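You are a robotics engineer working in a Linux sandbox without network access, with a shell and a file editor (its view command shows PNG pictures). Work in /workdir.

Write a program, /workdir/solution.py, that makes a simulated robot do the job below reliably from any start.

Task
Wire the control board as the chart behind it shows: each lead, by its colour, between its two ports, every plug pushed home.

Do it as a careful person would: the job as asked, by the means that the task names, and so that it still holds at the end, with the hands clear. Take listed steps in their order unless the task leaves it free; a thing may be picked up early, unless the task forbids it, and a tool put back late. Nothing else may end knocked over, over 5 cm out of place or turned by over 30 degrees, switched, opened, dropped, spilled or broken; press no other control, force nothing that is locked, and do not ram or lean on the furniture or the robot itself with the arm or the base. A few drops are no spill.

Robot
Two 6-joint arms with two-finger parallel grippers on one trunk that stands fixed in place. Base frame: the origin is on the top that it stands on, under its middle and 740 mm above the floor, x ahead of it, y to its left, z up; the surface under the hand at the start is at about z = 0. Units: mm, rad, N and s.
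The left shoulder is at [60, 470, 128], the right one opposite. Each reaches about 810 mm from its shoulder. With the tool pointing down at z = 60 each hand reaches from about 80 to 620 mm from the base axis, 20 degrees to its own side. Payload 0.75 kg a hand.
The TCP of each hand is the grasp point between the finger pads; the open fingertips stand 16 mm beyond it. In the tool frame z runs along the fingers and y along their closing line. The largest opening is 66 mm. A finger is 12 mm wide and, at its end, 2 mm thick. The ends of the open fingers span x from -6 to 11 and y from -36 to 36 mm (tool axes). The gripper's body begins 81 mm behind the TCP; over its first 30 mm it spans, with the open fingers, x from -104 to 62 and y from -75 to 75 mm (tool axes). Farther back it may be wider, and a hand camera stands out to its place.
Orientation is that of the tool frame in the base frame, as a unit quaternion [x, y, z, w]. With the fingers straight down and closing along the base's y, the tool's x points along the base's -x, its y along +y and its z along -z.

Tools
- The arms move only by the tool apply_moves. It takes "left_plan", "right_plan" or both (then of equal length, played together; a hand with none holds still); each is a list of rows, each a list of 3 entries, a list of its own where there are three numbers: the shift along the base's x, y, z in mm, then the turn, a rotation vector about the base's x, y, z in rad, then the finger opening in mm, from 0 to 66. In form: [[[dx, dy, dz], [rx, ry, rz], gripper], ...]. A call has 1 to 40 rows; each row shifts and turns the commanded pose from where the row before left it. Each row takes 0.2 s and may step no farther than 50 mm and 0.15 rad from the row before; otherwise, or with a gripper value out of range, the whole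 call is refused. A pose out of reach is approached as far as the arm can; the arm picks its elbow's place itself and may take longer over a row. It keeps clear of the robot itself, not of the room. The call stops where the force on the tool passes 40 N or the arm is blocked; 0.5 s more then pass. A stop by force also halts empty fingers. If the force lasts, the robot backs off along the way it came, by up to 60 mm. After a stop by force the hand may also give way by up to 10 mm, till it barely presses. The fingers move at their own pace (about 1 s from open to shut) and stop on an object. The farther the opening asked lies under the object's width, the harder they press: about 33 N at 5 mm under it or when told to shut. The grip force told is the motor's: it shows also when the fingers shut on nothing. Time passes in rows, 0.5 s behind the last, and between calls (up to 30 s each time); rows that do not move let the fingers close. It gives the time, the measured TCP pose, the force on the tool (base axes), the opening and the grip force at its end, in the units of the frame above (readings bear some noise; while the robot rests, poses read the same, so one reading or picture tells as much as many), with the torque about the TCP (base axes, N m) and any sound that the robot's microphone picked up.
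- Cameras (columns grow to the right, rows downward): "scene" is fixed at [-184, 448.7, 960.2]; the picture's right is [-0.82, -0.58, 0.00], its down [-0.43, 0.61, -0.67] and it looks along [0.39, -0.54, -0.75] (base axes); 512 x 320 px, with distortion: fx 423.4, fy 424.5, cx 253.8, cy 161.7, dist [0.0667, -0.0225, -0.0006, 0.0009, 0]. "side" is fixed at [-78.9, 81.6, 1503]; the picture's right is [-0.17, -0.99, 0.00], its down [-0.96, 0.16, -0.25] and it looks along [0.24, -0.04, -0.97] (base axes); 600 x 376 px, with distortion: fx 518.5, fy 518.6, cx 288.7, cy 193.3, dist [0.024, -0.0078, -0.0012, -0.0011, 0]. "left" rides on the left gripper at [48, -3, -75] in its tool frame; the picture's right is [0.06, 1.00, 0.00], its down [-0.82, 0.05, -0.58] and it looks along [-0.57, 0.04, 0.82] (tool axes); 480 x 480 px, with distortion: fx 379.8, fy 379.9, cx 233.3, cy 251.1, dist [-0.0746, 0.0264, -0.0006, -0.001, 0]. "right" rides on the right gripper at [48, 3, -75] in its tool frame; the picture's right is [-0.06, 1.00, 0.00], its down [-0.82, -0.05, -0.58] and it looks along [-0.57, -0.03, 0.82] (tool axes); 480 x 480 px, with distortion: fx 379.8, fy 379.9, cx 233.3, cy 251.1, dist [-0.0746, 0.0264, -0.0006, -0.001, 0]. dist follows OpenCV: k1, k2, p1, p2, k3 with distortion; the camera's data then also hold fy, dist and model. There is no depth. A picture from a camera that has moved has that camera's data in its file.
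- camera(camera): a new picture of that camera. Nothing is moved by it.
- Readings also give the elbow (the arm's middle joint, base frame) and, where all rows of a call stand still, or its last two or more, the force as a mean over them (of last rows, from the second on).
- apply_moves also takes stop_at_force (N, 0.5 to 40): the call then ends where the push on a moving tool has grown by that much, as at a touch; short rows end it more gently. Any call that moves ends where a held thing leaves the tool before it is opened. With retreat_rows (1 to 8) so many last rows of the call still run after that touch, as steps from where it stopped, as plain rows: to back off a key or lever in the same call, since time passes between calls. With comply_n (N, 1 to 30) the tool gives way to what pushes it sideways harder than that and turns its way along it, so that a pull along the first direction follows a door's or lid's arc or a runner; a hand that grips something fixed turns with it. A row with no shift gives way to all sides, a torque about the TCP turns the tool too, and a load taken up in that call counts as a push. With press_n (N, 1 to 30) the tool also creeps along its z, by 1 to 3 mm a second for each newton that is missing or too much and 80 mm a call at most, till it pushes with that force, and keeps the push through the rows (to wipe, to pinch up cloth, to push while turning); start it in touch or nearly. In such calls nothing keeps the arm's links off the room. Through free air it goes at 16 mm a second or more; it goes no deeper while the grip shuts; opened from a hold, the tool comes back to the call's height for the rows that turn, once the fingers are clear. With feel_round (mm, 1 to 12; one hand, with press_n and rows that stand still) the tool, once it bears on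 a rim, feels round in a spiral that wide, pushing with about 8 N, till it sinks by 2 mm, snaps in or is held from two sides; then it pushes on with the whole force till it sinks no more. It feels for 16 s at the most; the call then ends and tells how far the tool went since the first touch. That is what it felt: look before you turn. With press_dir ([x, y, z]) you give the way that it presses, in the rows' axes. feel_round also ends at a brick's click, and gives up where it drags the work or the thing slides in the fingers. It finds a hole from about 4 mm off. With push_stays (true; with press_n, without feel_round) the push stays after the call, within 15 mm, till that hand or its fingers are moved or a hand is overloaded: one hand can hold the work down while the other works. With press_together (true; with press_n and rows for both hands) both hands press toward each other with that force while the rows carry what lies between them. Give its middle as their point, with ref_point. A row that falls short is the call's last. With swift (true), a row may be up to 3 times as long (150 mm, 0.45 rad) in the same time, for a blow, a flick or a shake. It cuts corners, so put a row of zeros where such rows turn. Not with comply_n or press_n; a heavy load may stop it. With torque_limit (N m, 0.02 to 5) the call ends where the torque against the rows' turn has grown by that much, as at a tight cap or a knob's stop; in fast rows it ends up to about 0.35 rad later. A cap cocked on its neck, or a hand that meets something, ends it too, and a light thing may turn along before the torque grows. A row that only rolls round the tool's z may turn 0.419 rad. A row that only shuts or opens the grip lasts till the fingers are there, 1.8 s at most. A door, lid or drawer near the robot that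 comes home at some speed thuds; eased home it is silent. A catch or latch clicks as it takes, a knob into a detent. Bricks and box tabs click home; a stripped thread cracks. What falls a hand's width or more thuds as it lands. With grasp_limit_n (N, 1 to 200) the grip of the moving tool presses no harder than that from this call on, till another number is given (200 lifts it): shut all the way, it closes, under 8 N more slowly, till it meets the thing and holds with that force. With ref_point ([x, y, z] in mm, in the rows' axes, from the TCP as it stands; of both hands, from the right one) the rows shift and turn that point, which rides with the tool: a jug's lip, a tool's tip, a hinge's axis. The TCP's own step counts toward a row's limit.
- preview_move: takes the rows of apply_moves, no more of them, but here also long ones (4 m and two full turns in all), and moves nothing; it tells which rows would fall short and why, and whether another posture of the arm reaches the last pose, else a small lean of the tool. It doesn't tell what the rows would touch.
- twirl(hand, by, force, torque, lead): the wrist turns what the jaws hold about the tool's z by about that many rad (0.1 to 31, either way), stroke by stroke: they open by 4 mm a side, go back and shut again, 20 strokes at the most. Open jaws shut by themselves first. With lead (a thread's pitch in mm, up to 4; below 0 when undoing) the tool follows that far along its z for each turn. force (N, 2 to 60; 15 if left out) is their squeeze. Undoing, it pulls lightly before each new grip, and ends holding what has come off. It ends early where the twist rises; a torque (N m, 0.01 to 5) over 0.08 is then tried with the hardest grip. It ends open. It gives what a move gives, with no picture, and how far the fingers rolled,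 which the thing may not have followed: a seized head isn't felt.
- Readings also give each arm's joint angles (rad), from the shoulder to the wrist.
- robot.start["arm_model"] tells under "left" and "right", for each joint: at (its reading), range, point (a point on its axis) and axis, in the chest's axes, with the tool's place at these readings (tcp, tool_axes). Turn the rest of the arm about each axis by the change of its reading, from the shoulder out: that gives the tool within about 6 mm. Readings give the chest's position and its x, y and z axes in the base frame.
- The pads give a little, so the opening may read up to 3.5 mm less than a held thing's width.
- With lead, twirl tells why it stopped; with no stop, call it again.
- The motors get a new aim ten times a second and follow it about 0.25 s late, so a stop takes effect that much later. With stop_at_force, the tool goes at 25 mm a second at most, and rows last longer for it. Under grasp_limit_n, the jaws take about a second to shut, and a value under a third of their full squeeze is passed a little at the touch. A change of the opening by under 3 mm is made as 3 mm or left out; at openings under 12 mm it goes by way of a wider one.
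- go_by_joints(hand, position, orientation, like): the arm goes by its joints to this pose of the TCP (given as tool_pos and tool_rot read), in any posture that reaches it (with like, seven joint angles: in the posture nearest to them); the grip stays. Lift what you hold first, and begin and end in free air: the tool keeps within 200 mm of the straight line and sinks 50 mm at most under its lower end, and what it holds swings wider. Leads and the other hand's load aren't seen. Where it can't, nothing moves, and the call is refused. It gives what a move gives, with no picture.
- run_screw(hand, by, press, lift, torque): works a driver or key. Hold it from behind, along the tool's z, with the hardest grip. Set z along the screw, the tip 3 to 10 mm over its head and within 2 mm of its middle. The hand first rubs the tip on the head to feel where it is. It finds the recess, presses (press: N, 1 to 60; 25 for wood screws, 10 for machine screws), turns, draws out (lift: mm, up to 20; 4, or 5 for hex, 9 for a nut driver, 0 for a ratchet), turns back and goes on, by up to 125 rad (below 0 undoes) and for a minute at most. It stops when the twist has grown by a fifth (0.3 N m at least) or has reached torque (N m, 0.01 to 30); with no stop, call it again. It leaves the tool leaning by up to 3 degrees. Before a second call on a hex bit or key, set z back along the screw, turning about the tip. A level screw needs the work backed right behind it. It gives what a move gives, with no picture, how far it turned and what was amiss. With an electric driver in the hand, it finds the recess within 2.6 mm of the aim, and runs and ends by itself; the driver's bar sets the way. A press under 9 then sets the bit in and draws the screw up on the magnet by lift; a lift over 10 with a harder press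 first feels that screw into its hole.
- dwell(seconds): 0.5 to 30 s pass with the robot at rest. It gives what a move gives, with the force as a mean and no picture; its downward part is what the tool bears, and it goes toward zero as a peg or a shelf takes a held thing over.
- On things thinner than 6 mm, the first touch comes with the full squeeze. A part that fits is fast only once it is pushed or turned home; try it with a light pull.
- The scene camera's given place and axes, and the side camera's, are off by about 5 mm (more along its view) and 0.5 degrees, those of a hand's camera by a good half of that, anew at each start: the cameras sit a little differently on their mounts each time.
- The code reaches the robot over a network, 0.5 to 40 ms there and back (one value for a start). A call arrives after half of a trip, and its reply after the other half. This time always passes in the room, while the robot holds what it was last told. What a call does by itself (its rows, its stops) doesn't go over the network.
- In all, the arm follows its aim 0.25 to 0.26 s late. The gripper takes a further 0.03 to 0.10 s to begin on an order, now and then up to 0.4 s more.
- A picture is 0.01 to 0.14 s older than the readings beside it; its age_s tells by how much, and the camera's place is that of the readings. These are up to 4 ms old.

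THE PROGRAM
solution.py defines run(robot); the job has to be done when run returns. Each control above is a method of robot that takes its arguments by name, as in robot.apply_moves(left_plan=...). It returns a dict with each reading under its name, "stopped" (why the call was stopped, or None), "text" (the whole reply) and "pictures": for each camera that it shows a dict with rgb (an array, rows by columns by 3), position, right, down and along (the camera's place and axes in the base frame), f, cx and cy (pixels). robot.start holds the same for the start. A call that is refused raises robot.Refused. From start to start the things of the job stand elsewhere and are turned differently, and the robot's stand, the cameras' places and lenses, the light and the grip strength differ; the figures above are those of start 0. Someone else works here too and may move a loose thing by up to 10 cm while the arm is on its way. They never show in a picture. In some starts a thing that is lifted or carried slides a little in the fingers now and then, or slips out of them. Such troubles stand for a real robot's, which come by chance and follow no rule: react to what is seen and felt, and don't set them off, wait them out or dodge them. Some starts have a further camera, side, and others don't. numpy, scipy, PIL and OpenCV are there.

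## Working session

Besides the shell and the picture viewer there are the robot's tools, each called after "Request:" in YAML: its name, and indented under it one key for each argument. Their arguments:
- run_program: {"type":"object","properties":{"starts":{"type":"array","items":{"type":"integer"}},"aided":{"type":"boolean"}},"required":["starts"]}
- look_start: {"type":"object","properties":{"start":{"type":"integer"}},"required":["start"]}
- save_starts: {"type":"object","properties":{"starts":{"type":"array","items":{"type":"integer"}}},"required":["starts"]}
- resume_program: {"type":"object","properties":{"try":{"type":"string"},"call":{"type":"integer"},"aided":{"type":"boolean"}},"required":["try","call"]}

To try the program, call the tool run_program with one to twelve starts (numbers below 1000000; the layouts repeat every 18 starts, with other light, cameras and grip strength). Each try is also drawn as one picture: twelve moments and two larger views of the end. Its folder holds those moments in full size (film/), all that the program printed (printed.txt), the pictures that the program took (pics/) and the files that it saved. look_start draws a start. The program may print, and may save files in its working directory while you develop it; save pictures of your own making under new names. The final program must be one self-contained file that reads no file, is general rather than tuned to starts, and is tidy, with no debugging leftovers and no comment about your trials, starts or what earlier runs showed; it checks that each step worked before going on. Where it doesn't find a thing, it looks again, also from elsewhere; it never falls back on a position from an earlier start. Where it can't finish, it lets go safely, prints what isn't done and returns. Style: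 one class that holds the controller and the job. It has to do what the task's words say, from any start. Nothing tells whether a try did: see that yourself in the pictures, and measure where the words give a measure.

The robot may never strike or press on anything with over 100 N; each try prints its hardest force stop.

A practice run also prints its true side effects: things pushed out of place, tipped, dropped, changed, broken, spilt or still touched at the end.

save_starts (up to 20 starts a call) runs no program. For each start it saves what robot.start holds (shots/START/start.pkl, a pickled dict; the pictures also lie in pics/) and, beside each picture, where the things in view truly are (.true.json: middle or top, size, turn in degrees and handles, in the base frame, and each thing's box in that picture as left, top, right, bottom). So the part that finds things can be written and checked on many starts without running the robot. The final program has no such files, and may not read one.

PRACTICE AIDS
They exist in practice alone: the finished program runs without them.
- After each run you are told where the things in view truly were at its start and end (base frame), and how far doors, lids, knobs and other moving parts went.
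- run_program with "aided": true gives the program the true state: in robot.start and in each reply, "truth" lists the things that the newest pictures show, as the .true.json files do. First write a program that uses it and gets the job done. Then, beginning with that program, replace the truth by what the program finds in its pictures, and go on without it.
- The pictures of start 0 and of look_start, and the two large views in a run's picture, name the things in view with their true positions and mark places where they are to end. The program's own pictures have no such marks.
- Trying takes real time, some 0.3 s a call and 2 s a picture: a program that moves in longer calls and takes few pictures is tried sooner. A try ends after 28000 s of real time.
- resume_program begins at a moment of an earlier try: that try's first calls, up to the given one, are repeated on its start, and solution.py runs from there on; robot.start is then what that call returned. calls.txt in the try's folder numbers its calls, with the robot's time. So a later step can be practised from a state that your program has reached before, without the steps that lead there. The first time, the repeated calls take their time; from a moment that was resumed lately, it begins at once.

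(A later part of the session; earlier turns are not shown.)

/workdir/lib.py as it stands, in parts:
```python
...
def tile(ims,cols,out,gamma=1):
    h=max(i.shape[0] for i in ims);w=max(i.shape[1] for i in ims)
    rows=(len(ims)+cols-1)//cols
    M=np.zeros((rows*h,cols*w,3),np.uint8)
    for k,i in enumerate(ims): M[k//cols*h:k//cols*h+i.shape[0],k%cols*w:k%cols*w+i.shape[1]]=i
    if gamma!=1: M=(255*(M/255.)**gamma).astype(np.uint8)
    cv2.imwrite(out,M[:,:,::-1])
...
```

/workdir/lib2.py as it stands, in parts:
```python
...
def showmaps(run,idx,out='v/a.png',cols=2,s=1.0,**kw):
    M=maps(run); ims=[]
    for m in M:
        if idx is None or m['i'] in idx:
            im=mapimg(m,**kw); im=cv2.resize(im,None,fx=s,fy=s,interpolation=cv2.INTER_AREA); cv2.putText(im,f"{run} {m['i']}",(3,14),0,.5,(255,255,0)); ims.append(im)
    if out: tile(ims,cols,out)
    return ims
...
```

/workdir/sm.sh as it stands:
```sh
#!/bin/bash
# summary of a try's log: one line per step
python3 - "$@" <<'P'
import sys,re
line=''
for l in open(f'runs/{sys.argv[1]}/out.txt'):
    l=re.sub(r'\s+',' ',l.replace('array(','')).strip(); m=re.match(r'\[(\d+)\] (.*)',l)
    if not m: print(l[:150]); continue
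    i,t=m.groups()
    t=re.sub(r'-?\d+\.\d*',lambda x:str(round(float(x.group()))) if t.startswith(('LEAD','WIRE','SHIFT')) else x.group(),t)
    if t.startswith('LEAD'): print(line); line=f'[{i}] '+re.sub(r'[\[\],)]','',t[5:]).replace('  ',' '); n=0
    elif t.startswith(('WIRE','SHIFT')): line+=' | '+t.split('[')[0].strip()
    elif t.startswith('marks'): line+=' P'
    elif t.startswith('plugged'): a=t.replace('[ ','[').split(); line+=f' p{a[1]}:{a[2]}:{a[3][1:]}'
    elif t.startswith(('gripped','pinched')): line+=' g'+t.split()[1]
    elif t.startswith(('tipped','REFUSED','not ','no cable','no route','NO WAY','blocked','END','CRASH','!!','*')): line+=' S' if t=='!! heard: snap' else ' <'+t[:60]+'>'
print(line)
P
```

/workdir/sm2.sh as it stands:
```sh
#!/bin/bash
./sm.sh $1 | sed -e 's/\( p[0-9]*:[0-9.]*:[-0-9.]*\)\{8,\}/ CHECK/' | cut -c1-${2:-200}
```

Request:
run_program:
  starts: [63,68,57,54,55,56,58,59,60,61,66,70]
  aided: true

```text
start 63: the program ran to its end; ended at 2603 s after 1399 calls; force stops 0; side effects: none; picture: runs/026_start63/film.png
truly, at the start (base frame, mm): red lead middle [250.0, 166.0, 3.0]; red plug middle [239.0, 296.0, 6.0], turned 5.0 degrees; red plug middle [261.0, 36.0, 6.0], turned -175.0 degrees; blue lead middle [153.0, 130.0, 3.0]; blue plug middle [161.0, 262.0, 7.0], turned -3.0 degrees; blue plug middle [145.0, -2.0, 7.0], turned 177.0 degrees; white lead middle [335.0, 182.0, 3.0]; white plug middle [334.0, 312.0, 6.0], turned 1.0 degrees; white plug middle [337.0, 51.0, 6.0], turned -179.0 degrees; orange lead middle [293.0, -190.0, 3.0]; orange plug middle [305.0, -61.0, 6.0], turned -2.0 degrees; orange plug middle [286.0, -319.0, 6.0], turned -179.0 degrees; yellow lead middle [185.0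, -165.0, 3.0]; yellow plug middle [185.0, -33.0, 7.0], turned 0.0 degrees; yellow plug middle [185.0, -297.0, 7.0], turned 180.0 degrees; green lead middle [296.0, -217.0, 5.0]
truly, at the end (base frame, mm): red lead middle [284.0, 250.0, 16.0]; red plug middle [356.0, 292.0, 24.0], turned -89.0 degrees; red plug middle [356.0, 233.0, 24.0], turned -89.0 degrees; blue lead middle [288.0, 124.0, 17.0]; blue plug middle [357.0, 191.0, 24.0], turned -89.0 degrees; blue plug middle [357.0, 73.0, 24.0], turned -90.0 degrees; white lead middle [285.0, 74.0, 18.0]; white plug middle [355.0, 132.0, 24.0], turned -90.0 degrees; white plug middle [355.0, 31.0, 24.0], turned -89.0 degrees; orange lead middle [286.0, -68.0, 14.0]; orange plug middle [356.0, -11.0, 23.0], turned -91.0 degrees; orange plug middle [355.0, -112.0, 23.0], turned -91.0 degrees; yellow lead middle [209.0, -212.0, 10.0]; yellow plug middle [180.0, -85.0, 9.0], turned -69.0 degrees; yellow plug middle [238.0, -336.0, 7.0], turned -158.0 degrees; green lead middle [284.0, -256.0, 20.0]
crash TimeoutError('too long')

start 68: the program ran to its end; ended at 1271 s after 798 calls; force stops 0; side effects: none; picture: runs/026_start68/film.png
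truly, at the start (base frame, mm): red lead middle [294.0, 162.0, 3.0]; red plug middle [287.0, 293.0, 6.0], turned 3.0 degrees; red plug middle [300.0, 32.0, 6.0], turned -177.0 degrees; blue lead middle [164.0, 82.0, 3.0]; blue plug middle [167.0, 215.0, 7.0], turned -2.0 degrees; blue plug middle [160.0, -50.0, 7.0], turned 178.0 degrees; white lead middle [348.0, 147.0, 3.0]; white plug middle [357.0, 277.0, 6.0], turned -4.0 degrees; white plug middle [339.0, 17.0, 6.0], turned 176.0 degrees; orange lead middle [394.0, -266.0, 3.0]; orange plug middle [391.0, -135.0, 6.0], turned 1.0 degrees; orange plug middle [396.0, -396.0, 6.0], turned -179.0 degrees; yellow lead middle [196.0, -229.0, 3.0]; yellow plug middle [211.0, -98.0, 7.0], turned -7.0 degrees; yellow plug middle [180.0, -361.0, 7.0], turned 173.0 degrees; green lead middle [295.0, -247.0, 3.0]
truly, at the end (base frame, mm): red lead middle [334.0, 200.0, 16.0]; red plug middle [406.0, 242.0, 24.0], turned -90.0 degrees; red plug middle [406.0, 183.0, 24.0], turned -89.0 degrees; blue lead middle [338.0, 75.0, 16.0]; blue plug middle [407.0, 141.0, 24.0], turned -90.0 degrees; blue plug middle [407.0, 23.0, 24.0], turned -90.0 degrees; white lead middle [335.0, 24.0, 17.0]; white plug middle [405.0, 82.0, 24.0], turned -90.0 degrees; white plug middle [405.0, -19.0, 24.0], turned -89.0 degrees; orange lead middle [337.0, -119.0, 15.0]; orange plug middle [406.0, -61.0, 24.0], turned -91.0 degrees; orange plug middle [406.0, -162.0, 24.0], turned -90.0 degrees; yellow lead middle [338.0, -169.0, 18.0]; yellow plug middle [407.0, -103.0, 24.0], turned -91.0 degrees; yellow plug middle [408.0, -221.0, 24.0], turned -90.0 degrees; green lead middle [332.0, -300.0, 17.0]
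All leads are wired.

start 57: the program ran to its end; ended at 2601 s after 1433 calls; force stops 0; side effects: none; picture: runs/026_start57/film.png
truly, at the start (base frame, mm): red lead middle [330.0, 20.0, 3.0]; red plug middle [380.0, 141.0, 6.0], turned -22.0 degrees; red plug middle [281.0, -101.0, 6.0], turned 158.0 degrees; blue lead middle [161.0, -51.0, 3.0]; blue plug middle [138.0, 79.0, 7.0], turned 10.0 degrees; blue plug middle [185.0, -182.0, 7.0], turned -170.0 degrees; white lead middle [363.0, 85.0, 4.0]; white plug middle [354.0, 217.0, 6.0], turned 7.0 degrees; white plug middle [384.0, -43.0, 6.0], turned -173.0 degrees; orange lead middle [361.0, -260.0, 3.0]; orange plug middle [362.0, -130.0, 6.0], turned 0.0 degrees; orange plug middle [360.0, -391.0, 6.0], turned 180.0 degrees; yellow lead middle [322.0, -302.0, 3.0]; yellow plug middle [321.0, -170.0, 7.0], turned 0.0 degrees; yellow plug middle [323.0, -435.0, 7.0], turned -180.0 degrees; green lead middle [373.0, -389.0, 3.0]
truly, at the end (base frame, mm): red lead middle [337.0, 95.0, 16.0]; red plug middle [406.0, 142.0, 24.0], turned -90.0 degrees; red plug middle [406.0, 83.0, 24.0], turned -90.0 degrees; blue lead middle [338.0, -25.0, 17.0]; blue plug middle [407.0, 41.0, 24.0], turned -90.0 degrees; blue plug middle [408.0, -77.0, 24.0], turned -90.0 degrees; white lead middle [340.0, -84.0, 22.0]; white plug middle [405.0, -18.0, 24.0], turned -90.0 degrees; white plug middle [406.0, -119.0, 24.0], turned -90.0 degrees; orange lead middle [336.0, -209.0, 17.0]; orange plug middle [406.0, -161.0, 24.0], turned 90.0 degrees; orange plug middle [406.0, -262.0, 24.0], turned 90.0 degrees; yellow lead middle [336.0, -264.0, 22.0]; yellow plug middle [408.0, -203.0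, 24.0], turned -90.0 degrees; yellow plug middle [408.0, -321.0, 24.0], turned -90.0 degrees; green lead middle [116.0, -105.0, 8.0]
crash TimeoutError('too long')

start 54: the program ran to its end; ended at 1510 s after 903 calls; force stops 1, the hardest at 40 N; side effects: none; picture: runs/026_start54/film.png
truly, at the start (base frame, mm): red lead middle [329.0, -38.0, 3.0]; red plug middle [325.0, 93.0, 6.0], turned 2.0 degrees; red plug middle [333.0, -168.0, 6.0], turned -178.0 degrees; blue lead middle [178.0, -41.0, 3.0]; blue plug middle [159.0, 90.0, 7.0], turned 8.0 degrees; blue plug middle [197.0, -172.0, 7.0], turned -172.0 degrees; white lead middle [378.0, -72.0, 3.0]; white plug middle [366.0, 58.0, 6.0], turned 5.0 degrees; white plug middle [389.0, -202.0, 6.0], turned -175.0 degrees; orange lead middle [346.0, -389.0, 3.0]; orange plug middle [346.0, -259.0, 6.0], turned 0.0 degrees; orange plug middle [345.0, -520.0, 6.0], turned 180.0 degrees; yellow lead middle [248.0, -290.0, 3.0]; yellow plug middle [250.0, -158.0, 7.0], turned -1.0 degrees; yellow plug middle [246.0, -423.0, 7.0], turned 179.0 degrees; green lead middle [305.0, -408.0, 3.0]
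truly, at the end (base frame, mm): red lead middle [334.0, 50.0, 16.0]; red plug middle [406.0, 92.0, 24.0], turned -89.0 degrees; red plug middle [406.0, 33.0, 24.0], turned -89.0 degrees; blue lead middle [338.0, -75.0, 15.0]; blue plug middle [407.0, -9.0, 24.0], turned -90.0 degrees; blue plug middle [407.0, -127.0, 24.0], turned -90.0 degrees; white lead middle [336.0, -123.0, 16.0]; white plug middle [406.0, -68.0, 24.0], turned -90.0 degrees; white plug middle [406.0, -169.0, 24.0], turned -90.0 degrees; orange lead middle [337.0, -272.0, 15.0]; orange plug middle [406.0, -211.0, 24.0], turned -89.0 degrees; orange plug middle [406.0, -312.0, 24.0], turned -90.0 degrees; yellow lead middle [338.0, -319.0, 18.0]; yellow plug middle [408.0, -253.0, 24.0], turned -90.0 degrees; yellow plug middle [407.0, -371.0, 24.0], turned -90.0 degrees; green lead middle [333.0, -451.0, 16.0]
All leads are wired.

start 55: the program ran to its end; ended at 1393 s after 860 calls; force stops 0; side effects: none; picture: runs/026_start55/film.png
truly, at the start (base frame, mm): red lead middle [258.0, 214.0, 3.0]; red plug middle [207.0, 334.0, 6.0], turned 19.0 degrees; red plug middle [326.0, 103.0, 6.0], turned -143.0 degrees; blue lead middle [139.0, 168.0, 3.0]; blue plug middle [126.0, 300.0, 7.0], turned 6.0 degrees; blue plug middle [152.0, 36.0, 7.0], turned -174.0 degrees; white lead middle [264.0, 231.0, 5.0]; white plug middle [296.0, 357.0, 6.0], turned -19.0 degrees; white plug middle [263.0, 103.0, 6.0], turned -172.0 degrees; orange lead middle [333.0, -208.0, 3.0]; orange plug middle [323.0, -77.0, 6.0], turned 4.0 degrees; orange plug middle [343.0, -338.0, 6.0], turned -176.0 degrees; yellow lead middle [110.0, -107.0, 3.0]; yellow plug middle [105.0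, 25.0, 7.0], turned 2.0 degrees; yellow plug middle [116.0, -239.0, 7.0], turned -178.0 degrees; green lead middle [233.0, -103.0, 3.0]
truly, at the end (base frame, mm): red lead middle [284.0, 250.0, 13.0]; red plug middle [355.0, 292.0, 24.0], turned -90.0 degrees; red plug middle [355.0, 232.0, 23.0], turned -87.0 degrees; blue lead middle [288.0, 124.0, 19.0]; blue plug middle [357.0, 191.0, 24.0], turned -90.0 degrees; blue plug middle [357.0, 73.0, 24.0], turned -90.0 degrees; white lead middle [286.0, 71.0, 17.0]; white plug middle [355.0, 132.0, 24.0], turned -89.0 degrees; white plug middle [355.0, 31.0, 24.0], turned -90.0 degrees; orange lead middle [286.0, -70.0, 16.0]; orange plug middle [356.0, -11.0, 24.0], turned -90.0 degrees; orange plug middle [356.0, -112.0, 23.0], turned -90.0 degrees; yellow lead middle [289.0, -120.0, 15.0]; yellow plug middle [357.0, -53.0, 24.0], turned -90.0 degrees; yellow plug middle [357.0, -171.0, 24.0], turned -90.0 degrees; green lead middle [282.0, -250.0, 17.0]
All leads are wired.

start 56: the program ran to its end; ended at 1282 s after 842 calls; force stops 0; side effects: none; picture: runs/026_start56/film.png
truly, at the start (base frame, mm): red lead middle [302.0, 133.0, 3.0]; red plug middle [304.0, 264.0, 6.0], turned -1.0 degrees; red plug middle [301.0, 3.0, 6.0], turned 179.0 degrees; blue lead middle [183.0, 108.0, 3.0]; blue plug middle [181.0, 241.0, 7.0], turned 1.0 degrees; blue plug middle [186.0, -24.0, 7.0], turned -179.0 degrees; white lead middle [350.0, 191.0, 3.0]; white plug middle [343.0, 321.0, 6.0], turned 3.0 degrees; white plug middle [358.0, 60.0, 6.0], turned -177.0 degrees; orange lead middle [358.0, -277.0, 3.0]; orange plug middle [347.0, -146.0, 6.0], turned 5.0 degrees;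 orange plug middle [368.0, -407.0, 6.0], turned -175.0 degrees; yellow lead middle [180.0, -196.0, 3.0]; yellow plug middle [131.0, -73.0, 7.0], turned 22.0 degrees; yellow plug middle [229.0, -319.0, 7.0], turned -158.0 degrees; green lead middle [305.0, -264.0, 3.0]
truly, at the end (base frame, mm): red lead middle [334.0, 200.0, 17.0]; red plug middle [405.0, 242.0, 25.0], turned -89.0 degrees; red plug middle [406.0, 183.0, 24.0], turned -89.0 degrees; blue lead middle [338.0, 74.0, 18.0]; blue plug middle [407.0, 141.0, 24.0], turned -90.0 degrees; blue plug middle [407.0, 23.0, 24.0], turned -89.0 degrees; white lead middle [336.0, 24.0, 16.0]; white plug middle [405.0, 82.0, 24.0], turned -90.0 degrees; white plug middle [406.0, -19.0, 24.0], turned -90.0 degrees; orange lead middle [336.0, -119.0, 16.0]; orange plug middle [405.0, -61.0, 23.0], turned -90.0 degrees; orange plug middle [406.0, -162.0, 24.0], turned -91.0 degrees; yellow lead middle [339.0, -169.0, 15.0]; yellow plug middle [407.0, -103.0, 24.0], turned -90.0 degrees; yellow plug middle [407.0, -221.0, 24.0], turned -90.0 degrees; green lead middle [333.0, -301.0, 17.0]
All leads are wired.

start 58: the program ran to its end; ended at 1978 s after 1170 calls; force stops 0; side effects: none; picture: runs/026_start58/film.png
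truly, at the start (base frame, mm): red lead middle [353.0, 40.0, 3.0]; red plug middle [324.0, 167.0, 7.0], turned 14.0 degrees; red plug middle [382.0, -88.0, 6.0], turned -167.0 degrees; blue lead middle [192.0, 68.0, 3.0]; blue plug middle [190.0, 200.0, 7.0], turned 1.0 degrees; blue plug middle [193.0, -65.0, 7.0], turned -179.0 degrees; white lead middle [343.0, 155.0, 3.0]; white plug middle [356.0, 285.0, 6.0], turned -6.0 degrees; white plug middle [329.0, 25.0, 6.0], turned 174.0 degrees; orange lead middle [325.0, -224.0, 3.0]; orange plug middle [326.0, -93.0, 6.0], turned -1.0 degrees; orange plug middle [323.0, -355.0, 6.0], turned 179.0 degrees; yellow lead middle [152.0, -124.0, 3.0]; yellow plug middle [136.0, 8.0, 7.0], turned 7.0 degrees; yellow plug middle [167.0, -255.0, 7.0], turned -173.0 degrees; green lead middle [261.0, -172.0, 3.0]
truly, at the end (base frame, mm): red lead middle [334.0, 200.0, 19.0]; red plug middle [405.0, 242.0, 25.0], turned -90.0 degrees; red plug middle [406.0, 183.0, 24.0], turned -88.0 degrees; blue lead middle [338.0, 74.0, 17.0]; blue plug middle [407.0, 141.0, 24.0], turned -90.0 degrees; blue plug middle [407.0, 23.0, 24.0], turned -89.0 degrees; white lead middle [336.0, 24.0, 14.0]; white plug middle [405.0, 82.0, 24.0], turned -90.0 degrees; white plug middle [406.0, -19.0, 24.0], turned -90.0 degrees; orange lead middle [336.0, -118.0, 16.0]; orange plug middle [406.0, -60.0, 23.0], turned -91.0 degrees; orange plug middle [406.0, -162.0, 24.0], turned -91.0 degrees; yellow lead middle [338.0, -169.0, 17.0]; yellow plug middle [407.0, -103.0, 25.0], turned -90.0 degrees; yellow plug middle [407.0, -221.0, 24.0], turned -90.0 degrees; green lead middle [334.0, -302.0, 16.0]
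All leads are wired.

start 59: the program ran to its end; ended at 1400 s after 835 calls; force stops 0; side effects: none; picture: runs/026_start59/film.png
truly, at the start (base frame, mm): red lead middle [242.0, 37.0, 3.0]; red plug middle [239.0, 168.0, 6.0], turned 1.0 degrees; red plug middle [246.0, -94.0, 6.0], turned -179.0 degrees; blue lead middle [122.0, -15.0, 3.0]; blue plug middle [164.0, 110.0, 7.0], turned -19.0 degrees; blue plug middle [79.0, -141.0, 7.0], turned 161.0 degrees; white lead middle [294.0, 56.0, 3.0]; white plug middle [285.0, 186.0, 6.0], turned 4.0 degrees; white plug middle [304.0, -74.0, 6.0], turned -176.0 degrees; orange lead middle [323.0, -319.0, 4.0]; orange plug middle [339.0, -188.0, 6.0], turned -3.0 degrees; orange plug middle [324.0, -449.0, 6.0], turned 177.0 degrees; yellow lead middle [288.0, -431.0, 3.0]; yellow plug middle [329.0, -305.0, 7.0], turned -18.0 degrees; yellow plug middle [246.0, -557.0, 7.0], turned 162.0 degrees; green lead middle [202.0, -339.0, 3.0]
truly, at the end (base frame, mm): red lead middle [284.0, 101.0, 13.0]; red plug middle [356.0, 142.0, 24.0], turned -90.0 degrees; red plug middle [355.0, 83.0, 23.0], turned -89.0 degrees; blue lead middle [288.0, -25.0, 15.0]; blue plug middle [357.0, 41.0, 24.0], turned -90.0 degrees; blue plug middle [357.0, -77.0, 24.0], turned -90.0 degrees; white lead middle [285.0, -76.0, 16.0]; white plug middle [356.0, -18.0, 24.0], turned -90.0 degrees; white plug middle [355.0, -119.0, 24.0], turned -90.0 degrees; orange lead middle [287.0, -219.0, 15.0]; orange plug middle [356.0, -160.0, 24.0], turned -92.0 degrees; orange plug middle [356.0, -262.0, 24.0], turned -90.0 degrees; yellow lead middle [288.0, -269.0, 19.0]; yellow plug middle [358.0, -203.0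, 24.0], turned -90.0 degrees; yellow plug middle [357.0, -321.0, 24.0], turned -91.0 degrees; green lead middle [282.0, -385.0, 15.0]
All leads are wired.

start 60: the program ran to its end; ended at 2603 s after 1250 calls; force stops 0; side effects: none; picture: runs/026_start60/film.png
truly, at the start (base frame, mm): red lead middle [291.0, 22.0, 3.0]; red plug middle [302.0, 152.0, 6.0], turned -5.0 degrees; red plug middle [279.0, -108.0, 6.0], turned 175.0 degrees; blue lead middle [245.0, 45.0, 3.0]; blue plug middle [255.0, 177.0, 7.0], turned -4.0 degrees; blue plug middle [235.0, -87.0, 7.0], turned 176.0 degrees; white lead middle [332.0, 12.0, 3.0]; white plug middle [335.0, 142.0, 6.0], turned -1.0 degrees; white plug middle [329.0, -119.0, 6.0], turned 179.0 degrees; orange lead middle [372.0, -378.0, 3.0]; orange plug middle [349.0, -249.0, 6.0], turned 10.0 degrees; orange plug middle [395.0, -507.0, 6.0], turned -170.0 degrees; yellow lead middle [257.0, -339.0, 3.0]; yellow plug middle [255.0, -206.0, 7.0], turned 1.0 degrees; yellow plug middle [258.0, -471.0, 7.0], turned -179.0 degrees; green lead middle [327.0, -339.0, 3.0]
truly, at the end (base frame, mm): red lead middle [333.0, 103.0, 15.0]; red plug middle [406.0, 142.0, 24.0], turned -89.0 degrees; red plug middle [406.0, 83.0, 24.0], turned -91.0 degrees; blue lead middle [338.0, -25.0, 13.0]; blue plug middle [407.0, 41.0, 24.0], turned -90.0 degrees; blue plug middle [407.0, -77.0, 24.0], turned -90.0 degrees; white lead middle [335.0, -74.0, 15.0]; white plug middle [405.0, -18.0, 24.0], turned -90.0 degrees; white plug middle [406.0, -119.0, 24.0], turned -90.0 degrees; orange lead middle [338.0, -223.0, 15.0]; orange plug middle [406.0, -161.0, 24.0], turned -91.0 degrees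; orange plug middle [405.0, -262.0, 24.0], turned -91.0 degrees; yellow lead middle [273.0, -30.0, 10.0]; yellow plug middle [163.0, 33.0, 8.0], turned -28.0 degrees; yellow plug middle [333.0, -124.0, 8.0], turned 10.0 degrees; green lead middle [332.0, -398.0, 14.0]
Not done: leads not wired or not home: yellow
crash TimeoutError('too long')

start 61: the program ran to its end; ended at 1681 s after 953 calls; force stops 0; side effects: none; picture: runs/026_start61/film.png
truly, at the start (base frame, mm): red lead middle [227.0, 176.0, 3.0]; red plug middle [230.0, 307.0, 6.0], turned -2.0 degrees; red plug middle [223.0, 46.0, 6.0], turned 178.0 degrees; blue lead middle [154.0, 34.0, 3.0]; blue plug middle [165.0, 166.0, 7.0], turned -5.0 degrees; blue plug middle [142.0, -98.0, 7.0], turned 175.0 degrees; white lead middle [290.0, 132.0, 3.0]; white plug middle [301.0, 262.0, 6.0], turned -5.0 degrees; white plug middle [278.0, 2.0, 6.0], turned 175.0 degrees; orange lead middle [316.0, -274.0, 3.0]; orange plug middle [305.0, -144.0, 6.0], turned 5.0 degrees; orange plug middle [327.0, -404.0, 6.0], turned -175.0 degrees; yellow lead middle [172.0, -143.0, 3.0]; yellow plug middle [172.0, -10.0, 7.0], turned 0.0 degrees; yellow plug middle [172.0, -275.0, 7.0], turned -180.0 degrees; green lead middle [242.0, -230.0, 3.0]
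truly, at the end (base frame, mm): red lead middle [285.0, 196.0, 16.0]; red plug middle [355.0, 241.0, 24.0], turned -88.0 degrees; red plug middle [356.0, 183.0, 24.0], turned -89.0 degrees; blue lead middle [288.0, 74.0, 16.0]; blue plug middle [357.0, 141.0, 24.0], turned -90.0 degrees; blue plug middle [357.0, 23.0, 24.0], turned -89.0 degrees; white lead middle [284.0, 29.0, 17.0]; white plug middle [355.0, 82.0, 25.0], turned -90.0 degrees; white plug middle [355.0, -19.0, 24.0], turned -89.0 degrees; orange lead middle [285.0, -117.0, 17.0]; orange plug middle [356.0, -61.0, 24.0], turned -91.0 degrees; orange plug middle [356.0, -162.0, 24.0], turned -91.0 degrees; yellow lead middle [288.0, -169.0, 16.0]; yellow plug middle [357.0, -103.0, 24.0], turned -90.0 degrees; yellow plug middle [357.0, -221.0, 24.0], turned -90.0 degrees; green lead middle [282.0, -299.0, 18.0]
All leads are wired.

start 66: the program ran to its end; ended at 1394 s after 841 calls; force stops 0; side effects: none; picture: runs/026_start66/film.png
truly, at the start (base frame, mm): red lead middle [282.0, 147.0, 3.0]; red plug middle [284.0, 278.0, 6.0], turned -1.0 degrees; red plug middle [279.0, 16.0, 6.0], turned 179.0 degrees; blue lead middle [151.0, 44.0, 3.0]; blue plug middle [124.0, 173.0, 7.0], turned 12.0 degrees; blue plug middle [178.0, -86.0, 7.0], turned -168.0 degrees; white lead middle [362.0, 155.0, 3.0]; white plug middle [336.0, 283.0, 6.0], turned 11.0 degrees; white plug middle [387.0, 27.0, 6.0], turned -169.0 degrees; orange lead middle [363.0, -238.0, 3.0]; orange plug middle [333.0, -111.0, 6.0], turned 13.0 degrees; orange plug middle [392.0, -365.0, 6.0], turned -167.0 degrees; yellow lead middle [162.0, -113.0, 9.0]; yellow plug middle [174.0, 18.0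, 7.0], turned -6.0 degrees; yellow plug middle [149.0, -245.0, 7.0], turned 174.0 degrees; green lead middle [224.0, -183.0, 3.0]
truly, at the end (base frame, mm): red lead middle [333.0, 207.0, 16.0]; red plug middle [406.0, 242.0, 24.0], turned -90.0 degrees; red plug middle [406.0, 183.0, 24.0], turned -90.0 degrees; blue lead middle [338.0, 75.0, 16.0]; blue plug middle [407.0, 141.0, 24.0], turned -90.0 degrees; blue plug middle [407.0, 23.0, 24.0], turned -90.0 degrees; white lead middle [336.0, 24.0, 17.0]; white plug middle [405.0, 82.0, 24.0], turned -90.0 degrees; white plug middle [405.0, -19.0, 24.0], turned -91.0 degrees; orange lead middle [337.0, -120.0, 15.0]; orange plug middle [406.0, -61.0, 24.0], turned -91.0 degrees; orange plug middle [406.0, -162.0, 24.0], turned -89.0 degrees; yellow lead middle [338.0, -168.0, 23.0]; yellow plug middle [407.0, -103.0, 24.0], turned -90.0 degrees; yellow plug middle [408.0, -221.0, 24.0], turned -90.0 degrees; green lead middle [332.0, -300.0, 18.0]
All leads are wired.

start 70: the program did not end by itself; ended at 1191 s after 724 calls; force stops 0; side effects: none; picture: runs/026_start70/film.png
truly, at the start (base frame, mm): red lead middle [341.0, 24.0, 3.0]; red plug middle [320.0, 152.0, 6.0], turned 9.0 degrees; red plug middle [362.0, -105.0, 6.0], turned -171.0 degrees; blue lead middle [211.0, 31.0, 3.0]; blue plug middle [231.0, 162.0, 7.0], turned -9.0 degrees; blue plug middle [190.0, -100.0, 7.0], turned 171.0 degrees; white lead middle [382.0, -76.0, 3.0]; white plug middle [375.0, 54.0, 6.0], turned 3.0 degrees; white plug middle [388.0, -206.0, 6.0], turned -177.0 degrees; orange lead middle [327.0, -214.0, 3.0]; orange plug middle [329.0, -83.0, 6.0], turned 0.0 degrees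; orange plug middle [321.0, -344.0, 6.0], turned 176.0 degrees; yellow lead middle [241.0, -338.0, 3.0]; yellow plug middle [242.0, -206.0, 7.0], turned 0.0 degrees; yellow plug middle [241.0, -471.0, 7.0], turned 180.0 degrees; green lead middle [308.0, -345.0, 3.0]
truly, at the end (base frame, mm): red lead middle [333.0, 104.0, 15.0]; red plug middle [406.0, 142.0, 24.0], turned -90.0 degrees; red plug middle [405.0, 83.0, 23.0], turned -92.0 degrees; blue lead middle [322.0, -33.0, 24.0]; blue plug middle [408.0, 41.0, 24.0], turned -90.0 degrees; blue plug middle [226.0, -117.0, 11.0], turned -165.0 degrees; white lead middle [335.0, -74.0, 15.0]; white plug middle [405.0, -18.0, 24.0], turned -90.0 degrees; white plug middle [405.0, -119.0, 24.0], turned -90.0 degrees; orange lead middle [336.0, -219.0, 16.0]; orange plug middle [406.0, -161.0, 23.0], turned -92.0 degrees; orange plug middle [406.0, -262.0, 24.0], turned -90.0 degrees; yellow lead middle [226.0, -123.0, 3.0]; yellow plug middle [208.0, 6.0, 7.0], turned 14.0 degrees; yellow plug middle [220.0, -255.0, 7.0], turned 172.0 degrees; green lead middle [332.0, -397.0, 15.0]
```

```bash
cd /workdir; tail -5 runs/026_start70/printed.txt; ls runs/026_start70; tail -4 runs/026_start70/out.txt | cut -c1-200; tail -2 runs/026_start70/calls.txt | cut -c1-200; grep -h -B1 drawn runs/026_*/out.txt | grep -v '^--' | cut -d']' -f2 | sort | uniq -c | sort -rn | head -20; ./sm2.sh 026_start63 140
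```

```text
calls.txt
film
film.png
out.txt
pics
printed.txt
solution.py
[714]    push 8 [1.7 0.1 0.7] [-15.9, -10.3, 3.8]
[715]       !! heard: snap
[715]    push 12 [ 7.5 -0.5  1.3] [-19.4, -11.0, 2.5]
[720]    plugged 3 0.93 [ 0.  -0.   0.2  0.4  0.7 -0.6]
723 1190.5 s apply_moves
724 1190.5 s camera
     47        !! heard: pop
     22    drawn True 15.0
      9    drawn True 14.9
      5    drawn True 11.6
      4    drawn True 14.8
      3    drawn True 11.5
      3    drawn True 11.4
      1    drawn True 11.3

[69] white -33 24 -90 -36 322 90 t 166 | SHIFT 48 left 5 inf g2.7
[87] white -27 -2 -84 -77 290 108 t 213 | WIRE 87 left 3 0 g15.0 P S p3:1.0:-0.2
[126] white -14 -36 -30 t 275 | SHIFT 40 left UNPLUG p3:1.0:-0.2 g15.0 <!! heard: pop>
[151] green -17 -359 -72 -123 -89 102 t 327 | WIRE 111 right 10 0 g15.0 P S p10:0.87:0.4
[184] green -4 -377 -30 t 371 | SHIFT 162 right 5 inf g2.0
[200] green -280 -217 -168 t 408 | SHIFT 136 right 5 inf g2.6
[221] green -261 -264 -150 t 454 | SHIFT 160 right 5 inf g1.4
[241] green -256 -287 -144 t 496 | SHIFT 137 right 5 inf g2.0
[259] green -246 -298 -132 t 534 <NO WAY>
[261] green -249 -295 -138 t 538 | SHIFT 117 right UNPLUG p10:0.87:0.3 g15.0 <!! heard: pop>
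[287] orange -65 -56 84 -91 -348 -102 t 591 | WIRE 53 right 6 0 g11.4 P S p6:1.0:0.4
[324] orange -143 -223 -96 t 642 | WIRE 54 right 8 0 g11.6 P P S p8:0.55:0.7
[371] red -130 296 90 -139 5 -96 t 705 | WIRE 98 left 0 0 g11.4 P S p0:0.96:0.2
[405] red -166 69 -114 t 749 | SHIFT 194 left UNPLUG p0:0.98:0.3 g11.6 <!! heard: pop>
[425] yellow -187 -319 -90 -183 -34 84 t 790 | WIRE 96 right 9 0 g15.0 P S p9:1.0:0.5
[459] yellow -200 -6 126 t 837 | SHIFT 84 right UNPLUG p9:1.0:0.5 g15.0 <!! heard: pop>
[483] blue -227 -24 -96 -207 267 84 t 887 | WIRE 55 left 2 0 g15.0 P S p2:1.0:0.1
[517] blue -222 20 -126 t 929 | WIRE 67 left 4 0 g15.0 P S p4:1.0:0.3
[555] white -130 365 102 -88 75 -90 t 980 | SHIFT 87 left 16 365 g15.0
[573] white -87 347 84 -84 45 -90 t 1022 | SHIFT 86 left 16 542 g15.0
[589] white -87 318 90 -80 16 -90 t 1057 | WIRE 62 left 5 0 g15.0 P S p5:0.89:-0.1
[624] white -152 207 84 t 1106 | WIRE 121 left 3 0 g15.0 P P S p3:1.0:0.1
[674] yellow -131 -356 -84 -189 -89 120 t 1173 | WIRE 99 right 9 0 g15.0 P S p9:1.0:0.4
[707] yellow -200 -18 114 t 1228 | WIRE 139 right 7 0 <not takeable False>
[711] yellow -198 -20 114 t 1243 | WIRE 185 right 7 0 <not takeable False>
[715] yellow -198 -21 114 t 1259 | SHIFT 52 right 16 305 g15.0
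[731] yellow -134 15 96 t 1297 | SHIFT 195 right 5 460 g2.4
[747] yellow -202 -50 120 t 1338 <NO WAY>
[749] yellow -201 -51 120 t 1342 | SHIFT 189 right UNPLUG p9:1.0:0.4 g15.0 <!! heard: pop>
[770] red -170 71 -96 -170 362 90 t 1389 | SHIFT 25 left 13 282 g11.6
[788] red -141 342 78 -171 54 -96 t 1433 | WIRE 46 left 0 0 g11.6 P S p0:0.94:0.9
[821] red -185 91 -114 t 1483 | WIRE 58 left 1 0 g11.6 P S p1:0.89:0.7
[858] green -199 -131 -78 -111 112 48 t 1546 | SHIFT 65 right 5 inf g2.6
[880] green -113 -26 90 -65 -301 -66 t 1607 | WIRE 111 right 10 0 g15.0 P S p10:0.87:0.4
[914] green -61 -338 -24 t 1662 | WIRE 30 right 11 0 g19.0 <tipped stretch 70 True [1.4 0.3 0.9] [5.3, 5.2, -1.3]>
[937] green -75 -389 -48 t 1705 | WIRE 36 right 11 0 g19.2 <tipped stretch 70 True [1.5 1.7 1.4] [5.3, 4.6, -1.2]>
[960] green -75 -392 -48 t 1747 | WIRE 156 right 11 0 <not takeable True>
[964] green -75 -394 -48 t 1758 | WIRE 277 right 11 0 g19.4 <tipped stretch 70 True [0.8 0.2 0.7] [5.1, 4.1, -1.0]>
[985] green -75 -393 -48 t 1802 <NO WAY>
[987] green -76 -393 -48 t 1806 | SHIFT 38 right UNPLUG p10:0.82:-0.3 g15.0 <!! heard: pop>
[1011] green -96 -275 -72 -166 0 84 t 1866 | WIRE 86 right 11 0 g15.0 P S p11:0.33:0.4 p11:0.9:0.4
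[1043] green -145 -96 78 t 1915 | SHIFT 65 right 5 inf g2.4
[1061] green -183 -136 84 t 1953 | WIRE 83 right 10 0 g15.0 P S p10:0.89:0.4
[1095] yellow -151 -367 -78 -169 -97 96 t 2004 | WIRE 56 right 9 0 g15.0 P S p9:1.0:0.5
[1128] yellow -146 -8 96 t 2058 | WIRE 60 right 7 0 g12.1 <tipped stretch -40 True [1.3 0.4 1.6] [-0.8, -7.5, -0.5]>
[1148] yellow -151 -5 96 t 2096 | WIRE 180 right 7 0 <not takeable True>
[1152] yellow -149 -4 90 t 2109 | SHIFT 42 left 16 299 g11.9
[1170] yellow -159 -16 90 t 2147 | WIRE 58 right 7 0 g11.9 <tipped stretch -40 True [ 0.8 -2.1 -5.9] [-1.2, -7.3, 0.7]>
[1191] yellow -166 -11 96 t 2185 | WIRE 180 right 7 0 g12.1 <tipped stretch -40 True [ 1.8 -1.3 -4.6] [-1.0, -6.6, -0.6]>
[1212] yellow -170 -12 102 t 2226 | SHIFT 111 right UNPLUG p9:1.0:0.4 g15.0 <!! heard: pop> CHECK
[1270] yellow -205 -318 -90 -173 -37 90 t 2339 | WIRE 54 right 9 0 g15.0 P S p9:1.0:0.1
[1303] yellow -149 7 96 t 2392 | WIRE 180 right 7 0 g11.9 <tipped stretch -40 True [-0.4 -1.1 1.8] [-0.9, -7.2, 0.8]>
[1322] yellow -155 7 102 t 2426 | WIRE 182 right 7 0 g11.9 <tipped stretch -40 True [ 1.7 -1.1 -0.1] [-1.3, -7.3, 0.0]>
[1340] yellow -157 5 102 t 2462 | SHIFT 60 right 5 422 g2.0
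[1358] yellow -190 -18 108 t 2499 | SHIFT 59 right 5 303 g2.2
[1372] yellow -207 -31 114 t 2532 | WIRE 65 right 7 0 <not takeable True>
[1376] yellow -206 -32 114 t 2547 | SHIFT 165 right UNPLUG p9:1.0:0.2 g15.1 <!! heard: pop>
[1398] yellow -128 -358 -72 -193 -82 108 t 2594 | WIRE 62 right 7 0 <CRASH TimeoutError('too long') run:1990 run:1938 wire_all:19>
```

```bash
cd /workdir && free -m; cat /sys/fs/cgroup/memory.events /sys/fs/cgroup/memory.max /sys/fs/cgroup/memory.peak 2>/dev/null; dmesg 2>/dev/null | tail -5; cat runs/026_start70/printed.txt | head; df -h /workdir | tail -1; du -sh runs; ls -la --time-style=full-iso runs/026_start70 runs/026_start68 | cut -c24-; ./sm2.sh 026_start70 140 | tail -12
```

```text
               total        used        free      shared  buff/cache   available
Mem:            3984         383        3042          13         807        3601
Swap:              0           0           0
/dev/vda        252G   12G   70G  15% /
9.9G	runs


ent     4096 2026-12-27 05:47:09.391718862 +0000 .
ent     4096 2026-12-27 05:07:08.679826675 +0000 ..
ent    18105 1970-01-01 00:00:00.000000000 +0000 calls.txt
ent     4096 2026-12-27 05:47:09.135718874 +0000 film
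ent  1465118 1970-01-01 00:00:00.000000000 +0000 film.png
ent 80315242 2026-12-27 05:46:01.975721890 +0000 log.pkl
ent 14071036 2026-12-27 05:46:02.799721853 +0000 maps.pkl.gz
ent    16099 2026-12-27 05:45:03.311724524 +0000 out.txt
ent    20480 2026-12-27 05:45:55.579722177 +0000 pics
ent       21 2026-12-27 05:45:03.311724524 +0000 printed.txt
ent   108520 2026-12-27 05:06:36.331539088 +0000 solution.py



ent    4096 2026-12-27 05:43:55.511727569 +0000 .
ent    4096 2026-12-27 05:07:08.679826675 +0000 ..
ent   16322 1970-01-01 00:00:00.000000000 +0000 calls.txt
ent    4096 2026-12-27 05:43:53.903727641 +0000 film
ent 1471754 1970-01-01 00:00:00.000000000 +0000 film.png
ent   13551 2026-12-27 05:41:04.475735250 +0000 out.txt
ent   20480 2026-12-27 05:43:17.839729261 +0000 pics
ent       0 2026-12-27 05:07:09.448356574 +0000 printed.txt
ent  108520 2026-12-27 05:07:08.710959858 +0000 solution.py
[280] green -121 -58 90 t 479 | SHIFT 77 right 5 349 g2.5
[296] green -209 -121 108 t 509 | WIRE 52 right 10 0 g14.8 P S p10:0.89:0.5
[332] yellow -178 -346 -90 -175 -55 84 t 555 | WIRE 52 right 7 0 g14.8 P S p7:1.0:0.2
[363] yellow -203 -240 -120 t 593 | SHIFT 38 right UNPLUG p7:1.0:0.2 g15.0 <!! heard: pop>
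[384] blue -186 316 78 -233 26 -102 t 633 | WIRE 63 right 4 0 g14.8 P S p4:1.0:0.4
[418] blue -205 234 114 t 689 | WIRE 89 left 2 -24 g15.0 P S p2:1.0:0.3
[453] red -129 360 90 -104 73 -90 t 737 | WIRE 140 left 0 0 g11.2 P S p0:0.91:1.
[523] red t 875 <NO WAY>
[548] red -102 58 -60 t 937 | SHIFT 97 left 5 inf g2.8
[564] red -244 172 -138 t 969 | WIRE 149 left 1 0 g11.5 P S p1:0.93:-0.1
[604] white -174 366 102 -85 82 -72 t 1022 | WIRE 364 right 5 0 g14.8 <!! heard: pop> P S CHECK
[689] white -195 204 102 t 1144 | WIRE 67 right 3 0 g14.8 P S p3:0.93:0.
```

```bash
cd /workdir && ./sm2.sh 026_start57 130 | tail -n +14 | head -60
```

```text
[465] blue -232 -59 -83 -283 235 97 t 768 | WIRE 118 right 4 0 g15.0 P S p4:1.0:0.3
[500] blue -254 182 139 t 822 | SHIFT 38 right UNPLUG p4:1.0:0.3 g15.0 <!! heard: pop>
[522] green -51 73 -107 -153 195 -143 t 874 | WIRE 539 right 11 0 g15.0 P S p11:1.0:0.7
[574] green -18 -194 -23 t 966 | SHIFT 91 right 5 inf g0.3 g0.3
[592] green -223 -162 121 t 1000 | SHIFT 59 right 5 inf g1.5
[609] green -175 -123 97 t 1028 | WIRE 48 right 10 0 g12.0 <tipped stretch -30 True [ 1. -1.6 -0.2] [6.9, 1.6, -0.5]>
[626] green -180 -116 91 t 1058 | WIRE 168 right 10 0 <not takeable True>
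[630] green -181 -114 91 t 1070 | WIRE 168 right 10 0 <not takeable True>
[634] green -181 -114 91 t 1083 | SHIFT 38 right UNPLUG p11:1.0:0.5 g15.0 <!! heard: pop>
[655] orange -148 -354 -113 -124 -80 109 t 1126 | WIRE 50 right 6 0 g11.4 P S p6:1.0:0.8
[687] orange -125 -241 -89 t 1166 | WIRE 448 right 8 0 g11.4 P S p8:0.49:1.1
[724] blue -230 -208 -89 -241 82 85 t 1228 | WIRE 147 right 4 0 g15.0 P S p4:1.0:0.3
[758] blue -282 141 157 t 1288 | SHIFT 49 right 16 inf g15.0
[778] blue -167 240 97 t 1344 | WIRE 61 left 2 0 g15.0 P P S p2:1.0:0.1
[827] green -227 120 -95 -143 383 79 t 1420 | SHIFT 29 left 16 inf g15.0
[845] green -139 384 91 -150 108 -77 t 1471 | WIRE 76 right 11 0 g15.0 P S p11:1.0:0.8
[887] green -172 -106 109 t 1544 | WIRE 52 right 10 0 <not takeable True>
[892] green -173 -104 109 t 1561 | WIRE 172 right 10 0 g12.0 <tipped stretch -30 True [ 0.1 -0.5 -0.5] [6.0, 2.9, -1.5]>
[910] green -168 -111 103 t 1596 | SHIFT 45 right 16 290 g12.0
[926] green -205 -144 115 t 1630 | WIRE 52 right 10 0 <not takeable True>
[930] green -209 -141 121 t 1646 | WIRE 174 right 10 0 g12.0 <tipped stretch -30 True [ 1. -0. 0.3] [5.2, 2.9, -1.4]>
[948] green -207 -144 121 t 1681 | SHIFT 51 right UNPLUG p11:0.98:0.6 g15.0 <!! heard: pop> p0:0.96:0.5 p1:0.86:0.5 p2:1.0:0.1 p3:
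[1234] white -8 160 31 t 2103 | SHIFT 165 right 5 inf g2.1
[1252] white -99 206 73 t 2148 | SHIFT 220 right 5 inf g1.8
[1266] white -149 185 91 t 2181 | WIRE 62 right 3 0 g15.0 P S p3:0.98:0.2
[1301] green -205 200 91 -376 4 -161 t 2246 | WIRE 141 right 10 0 g18.9 <tipped 55 0.0 0.0>
[1322] green -221 206 97 -377 -1 -149 t 2294 | WIRE 141 right 10 0 g18.6
[1344] green -215 210 91 -374 0 -149 t 2342 | SHIFT 19 left 16 261 g15.0
[1365] green -141 136 43 -385 -2 -149 t 2413 | WIRE 247 right 11 0 g18.6 <tipped 55 80.0 30.0>
[1424] green -242 140 91 t 2578 | SHIFT 26 right 16 298 g19.2 <CRASH TimeoutError('too long') run:1990 run:1938 wire_all:19>
```

```bash
cd /workdir && python -c "
from lib2 import *
a=showmaps('026_start63',[1095,1128,1148,1270,1303,1358,880,914],out=None,x0=-260,x1=20,y0=-410,y1=60,s=0.85)
a+=showmaps('026_start57',[592,609,887,926],out=None,x0=-260,x1=20,y0=-410,y1=60,s=0.85)
tile(a,4,'v/a.png')"
```

```text
(no output)
```

View /workdir/v/a.png

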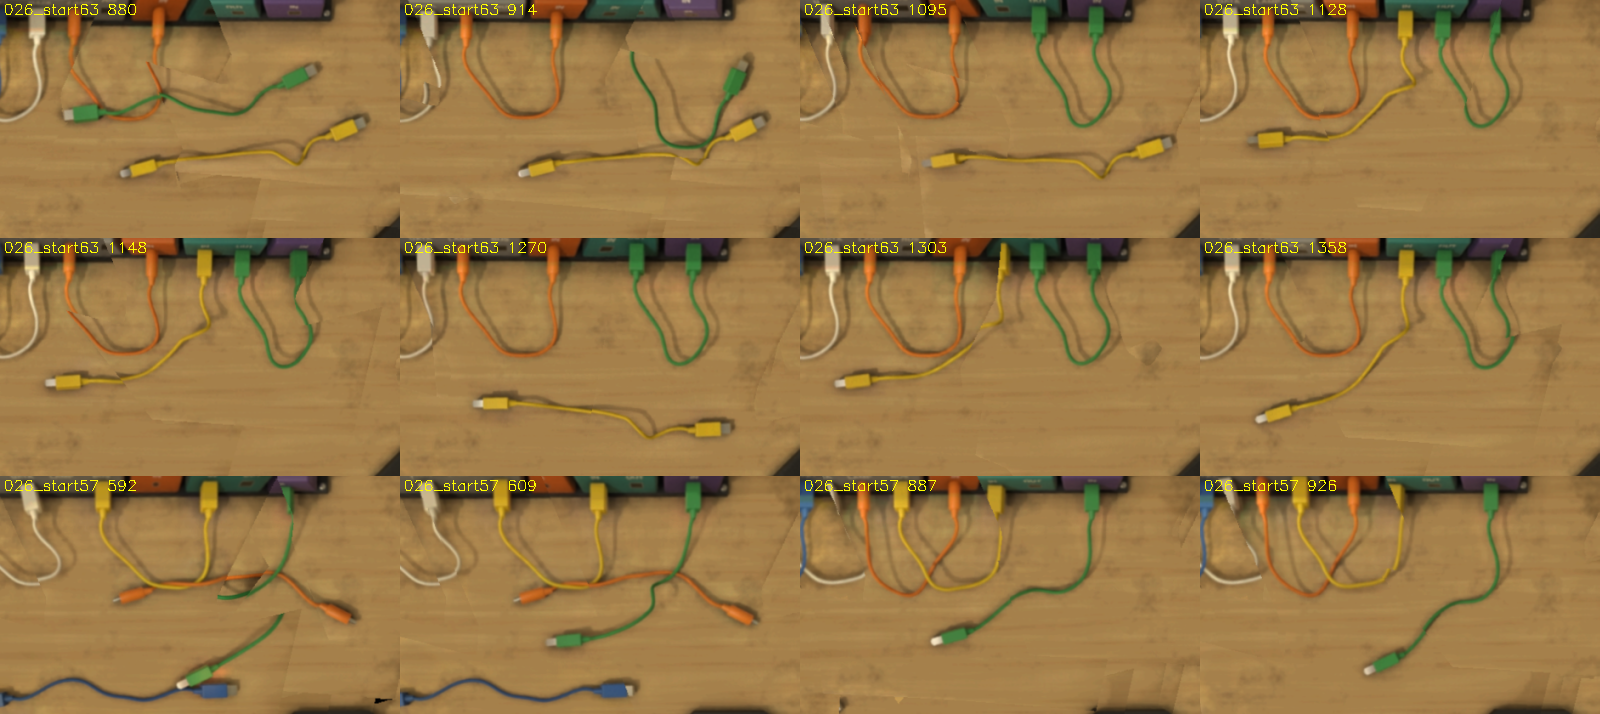

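```bash
cd /workdir && ./sm2.sh 026_start60 120 | grep yellow | head -24; for s in 58 54 55 56 59 61 66 68; do echo "-- $s"; ./sm2.sh 026_start$s 150 | grep 'tipped\|FORCE\|NO WAY\|not take\|left the' | cut -c1-150; done
```

```text
[323] yellow -160 -346 -90 -164 -54 90 t 526 | WIRE 51 right 7 0 g15.0 P S p7:1.0:0.3
[354] yellow -194 -244 -120 t 566 | SHIFT 58 right UNPLUG p7:1.0:0.2 g15.0 <!! heard: pop>
[736] yellow -120 -94 -96 -185 177 126 t 1152 | WIRE 75 right 7 0 g15.0 P S p7:0.88:0.3
[773] yellow -92 -66 -180 t 1222 <NO WAY>
[775] yellow -95 -65 174 t 1227 <NO WAY>
[777] yellow -95 -69 -180 t 1230 <NO WAY>
[779] yellow -94 -66 174 t 1234 <NO WAY>
[781] yellow -95 -66 174 t 1237 <NO WAY>
[783] yellow -95 -66 174 t 1240 | SHIFT 105 right UNPLUG p7:0.88:0.4 g15.0 <!! heard: pop>
[805] yellow -198 206 84 -61 -8 -48 t 1291 | SHIFT 93 left 16 604 g11.9
[823] yellow -156 236 78 -72 -6 -66 t 1338 | SHIFT 92 right 16 606 g11.9
[843] yellow -172 236 90 -75 -8 -72 t 1397 | WIRE 172 right 9 0 <not takeable False>
[848] yellow -77 -4 -72 -175 239 90 t 1416 <NO WAY> CHECK
[882] yellow -80 -6 -72 -178 236 90 t 1480 | SHIFT 107 right 16 605 g11.9
[902] yellow -216 199 108 -76 -4 -72 t 1542 | SHIFT 113 right 16 311 g11.9
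[922] yellow -239 178 120 -75 -5 -72 t 1602 | WIRE 247 right 9 0 <not takeable False>
[929] yellow -239 177 120 -74 -6 -72 t 1642 <NO WAY>
[932] yellow -238 180 120 -74 -6 -72 t 1652 | SHIFT 113 right 16 409 <no cable 14.458696>
[939] yellow -239 178 120 -75 -5 -72 t 1691 | SHIFT 122 right 5 409 g2.0
[960] yellow -177 221 96 -81 -8 -84 t 1751 | WIRE 298 right 9 0 <not takeable False>
[965] yellow -86 -10 -84 -182 222 96 t 1786 <NO WAY>
[967] yellow -85 -10 -84 -182 221 96 t 1791 | SHIFT 129 right 16 430 g11.9
[986] yellow -85 -10 -84 -250 142 138 t 1857 | SHIFT 107 right 16 399 <no cable 12.52287>
[992] yellow -80 -9 -84 -248 143 138 t 1892 | SHIFT 137 left 5 398
-- 58
[720] green -259 -139 126 t 1148 <NO WAY>
[998] green -206 -89 96 t 1681 <NO WAY>
-- 54
[328] red -93 6 -96 -94 298 90 t 521 | WIRE 59 left 0 0 g11.6 P P <!! row 3 (left hand): FORCE at 40 N ;> p0:1.0:-5.6 S p0:1.0:0.3
[605] white -96 235 90 -10 -54 -78 t 1021 <NO WAY>
-- 55
-- 56
[417] yellow -187 -289 -72 -290 -22 108 t 654 | WIRE 61 right 9 0 <not takeable False>
-- 59
[190] yellow -126 -428 -113 -35 -156 67 t 318 | WIRE 45 right 7 0 <not takeable False>
[196] yellow -127 -427 -113 -36 -156 67 t 333 | WIRE 165 right 7 0 <not takeable False>
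-- 61
[158] white -93 -79 -66 t 288 | WIRE 161 right 5 0 <not takeable False>
[164] white -92 -82 -66 t 306 | WIRE 146 left 5 0 <not takeable False>
[168] white -91 -79 -66 t 321 | WIRE 240 right 5 0 <not takeable False>
[174] white -91 -80 -66 t 343 | WIRE 234 left 5 0 <not takeable False>
[179] white -91 -79 -66 t 365 <NO WAY>
[633] white -167 317 114 -92 33 -66 t 1020 | WIRE 89 left 5 0 <not takeable False>
[637] white -168 319 114 -93 33 -66 t 1032 | WIRE 194 right 5 0 <not takeable False>
[646] white -167 317 114 -94 32 -66 t 1059 | WIRE 209 left 5 0 <not takeable False>
[651] white -167 317 114 -92 32 -66 t 1084 | WIRE 304 right 5 0 <not takeable False>
-- 66
[647] red -122 418 78 t 1064 | WIRE 47 left 0 0 <not takeable False>
[651] red -122 418 78 t 1076 | WIRE 167 left 0 0 <not takeable False>
-- 68
```

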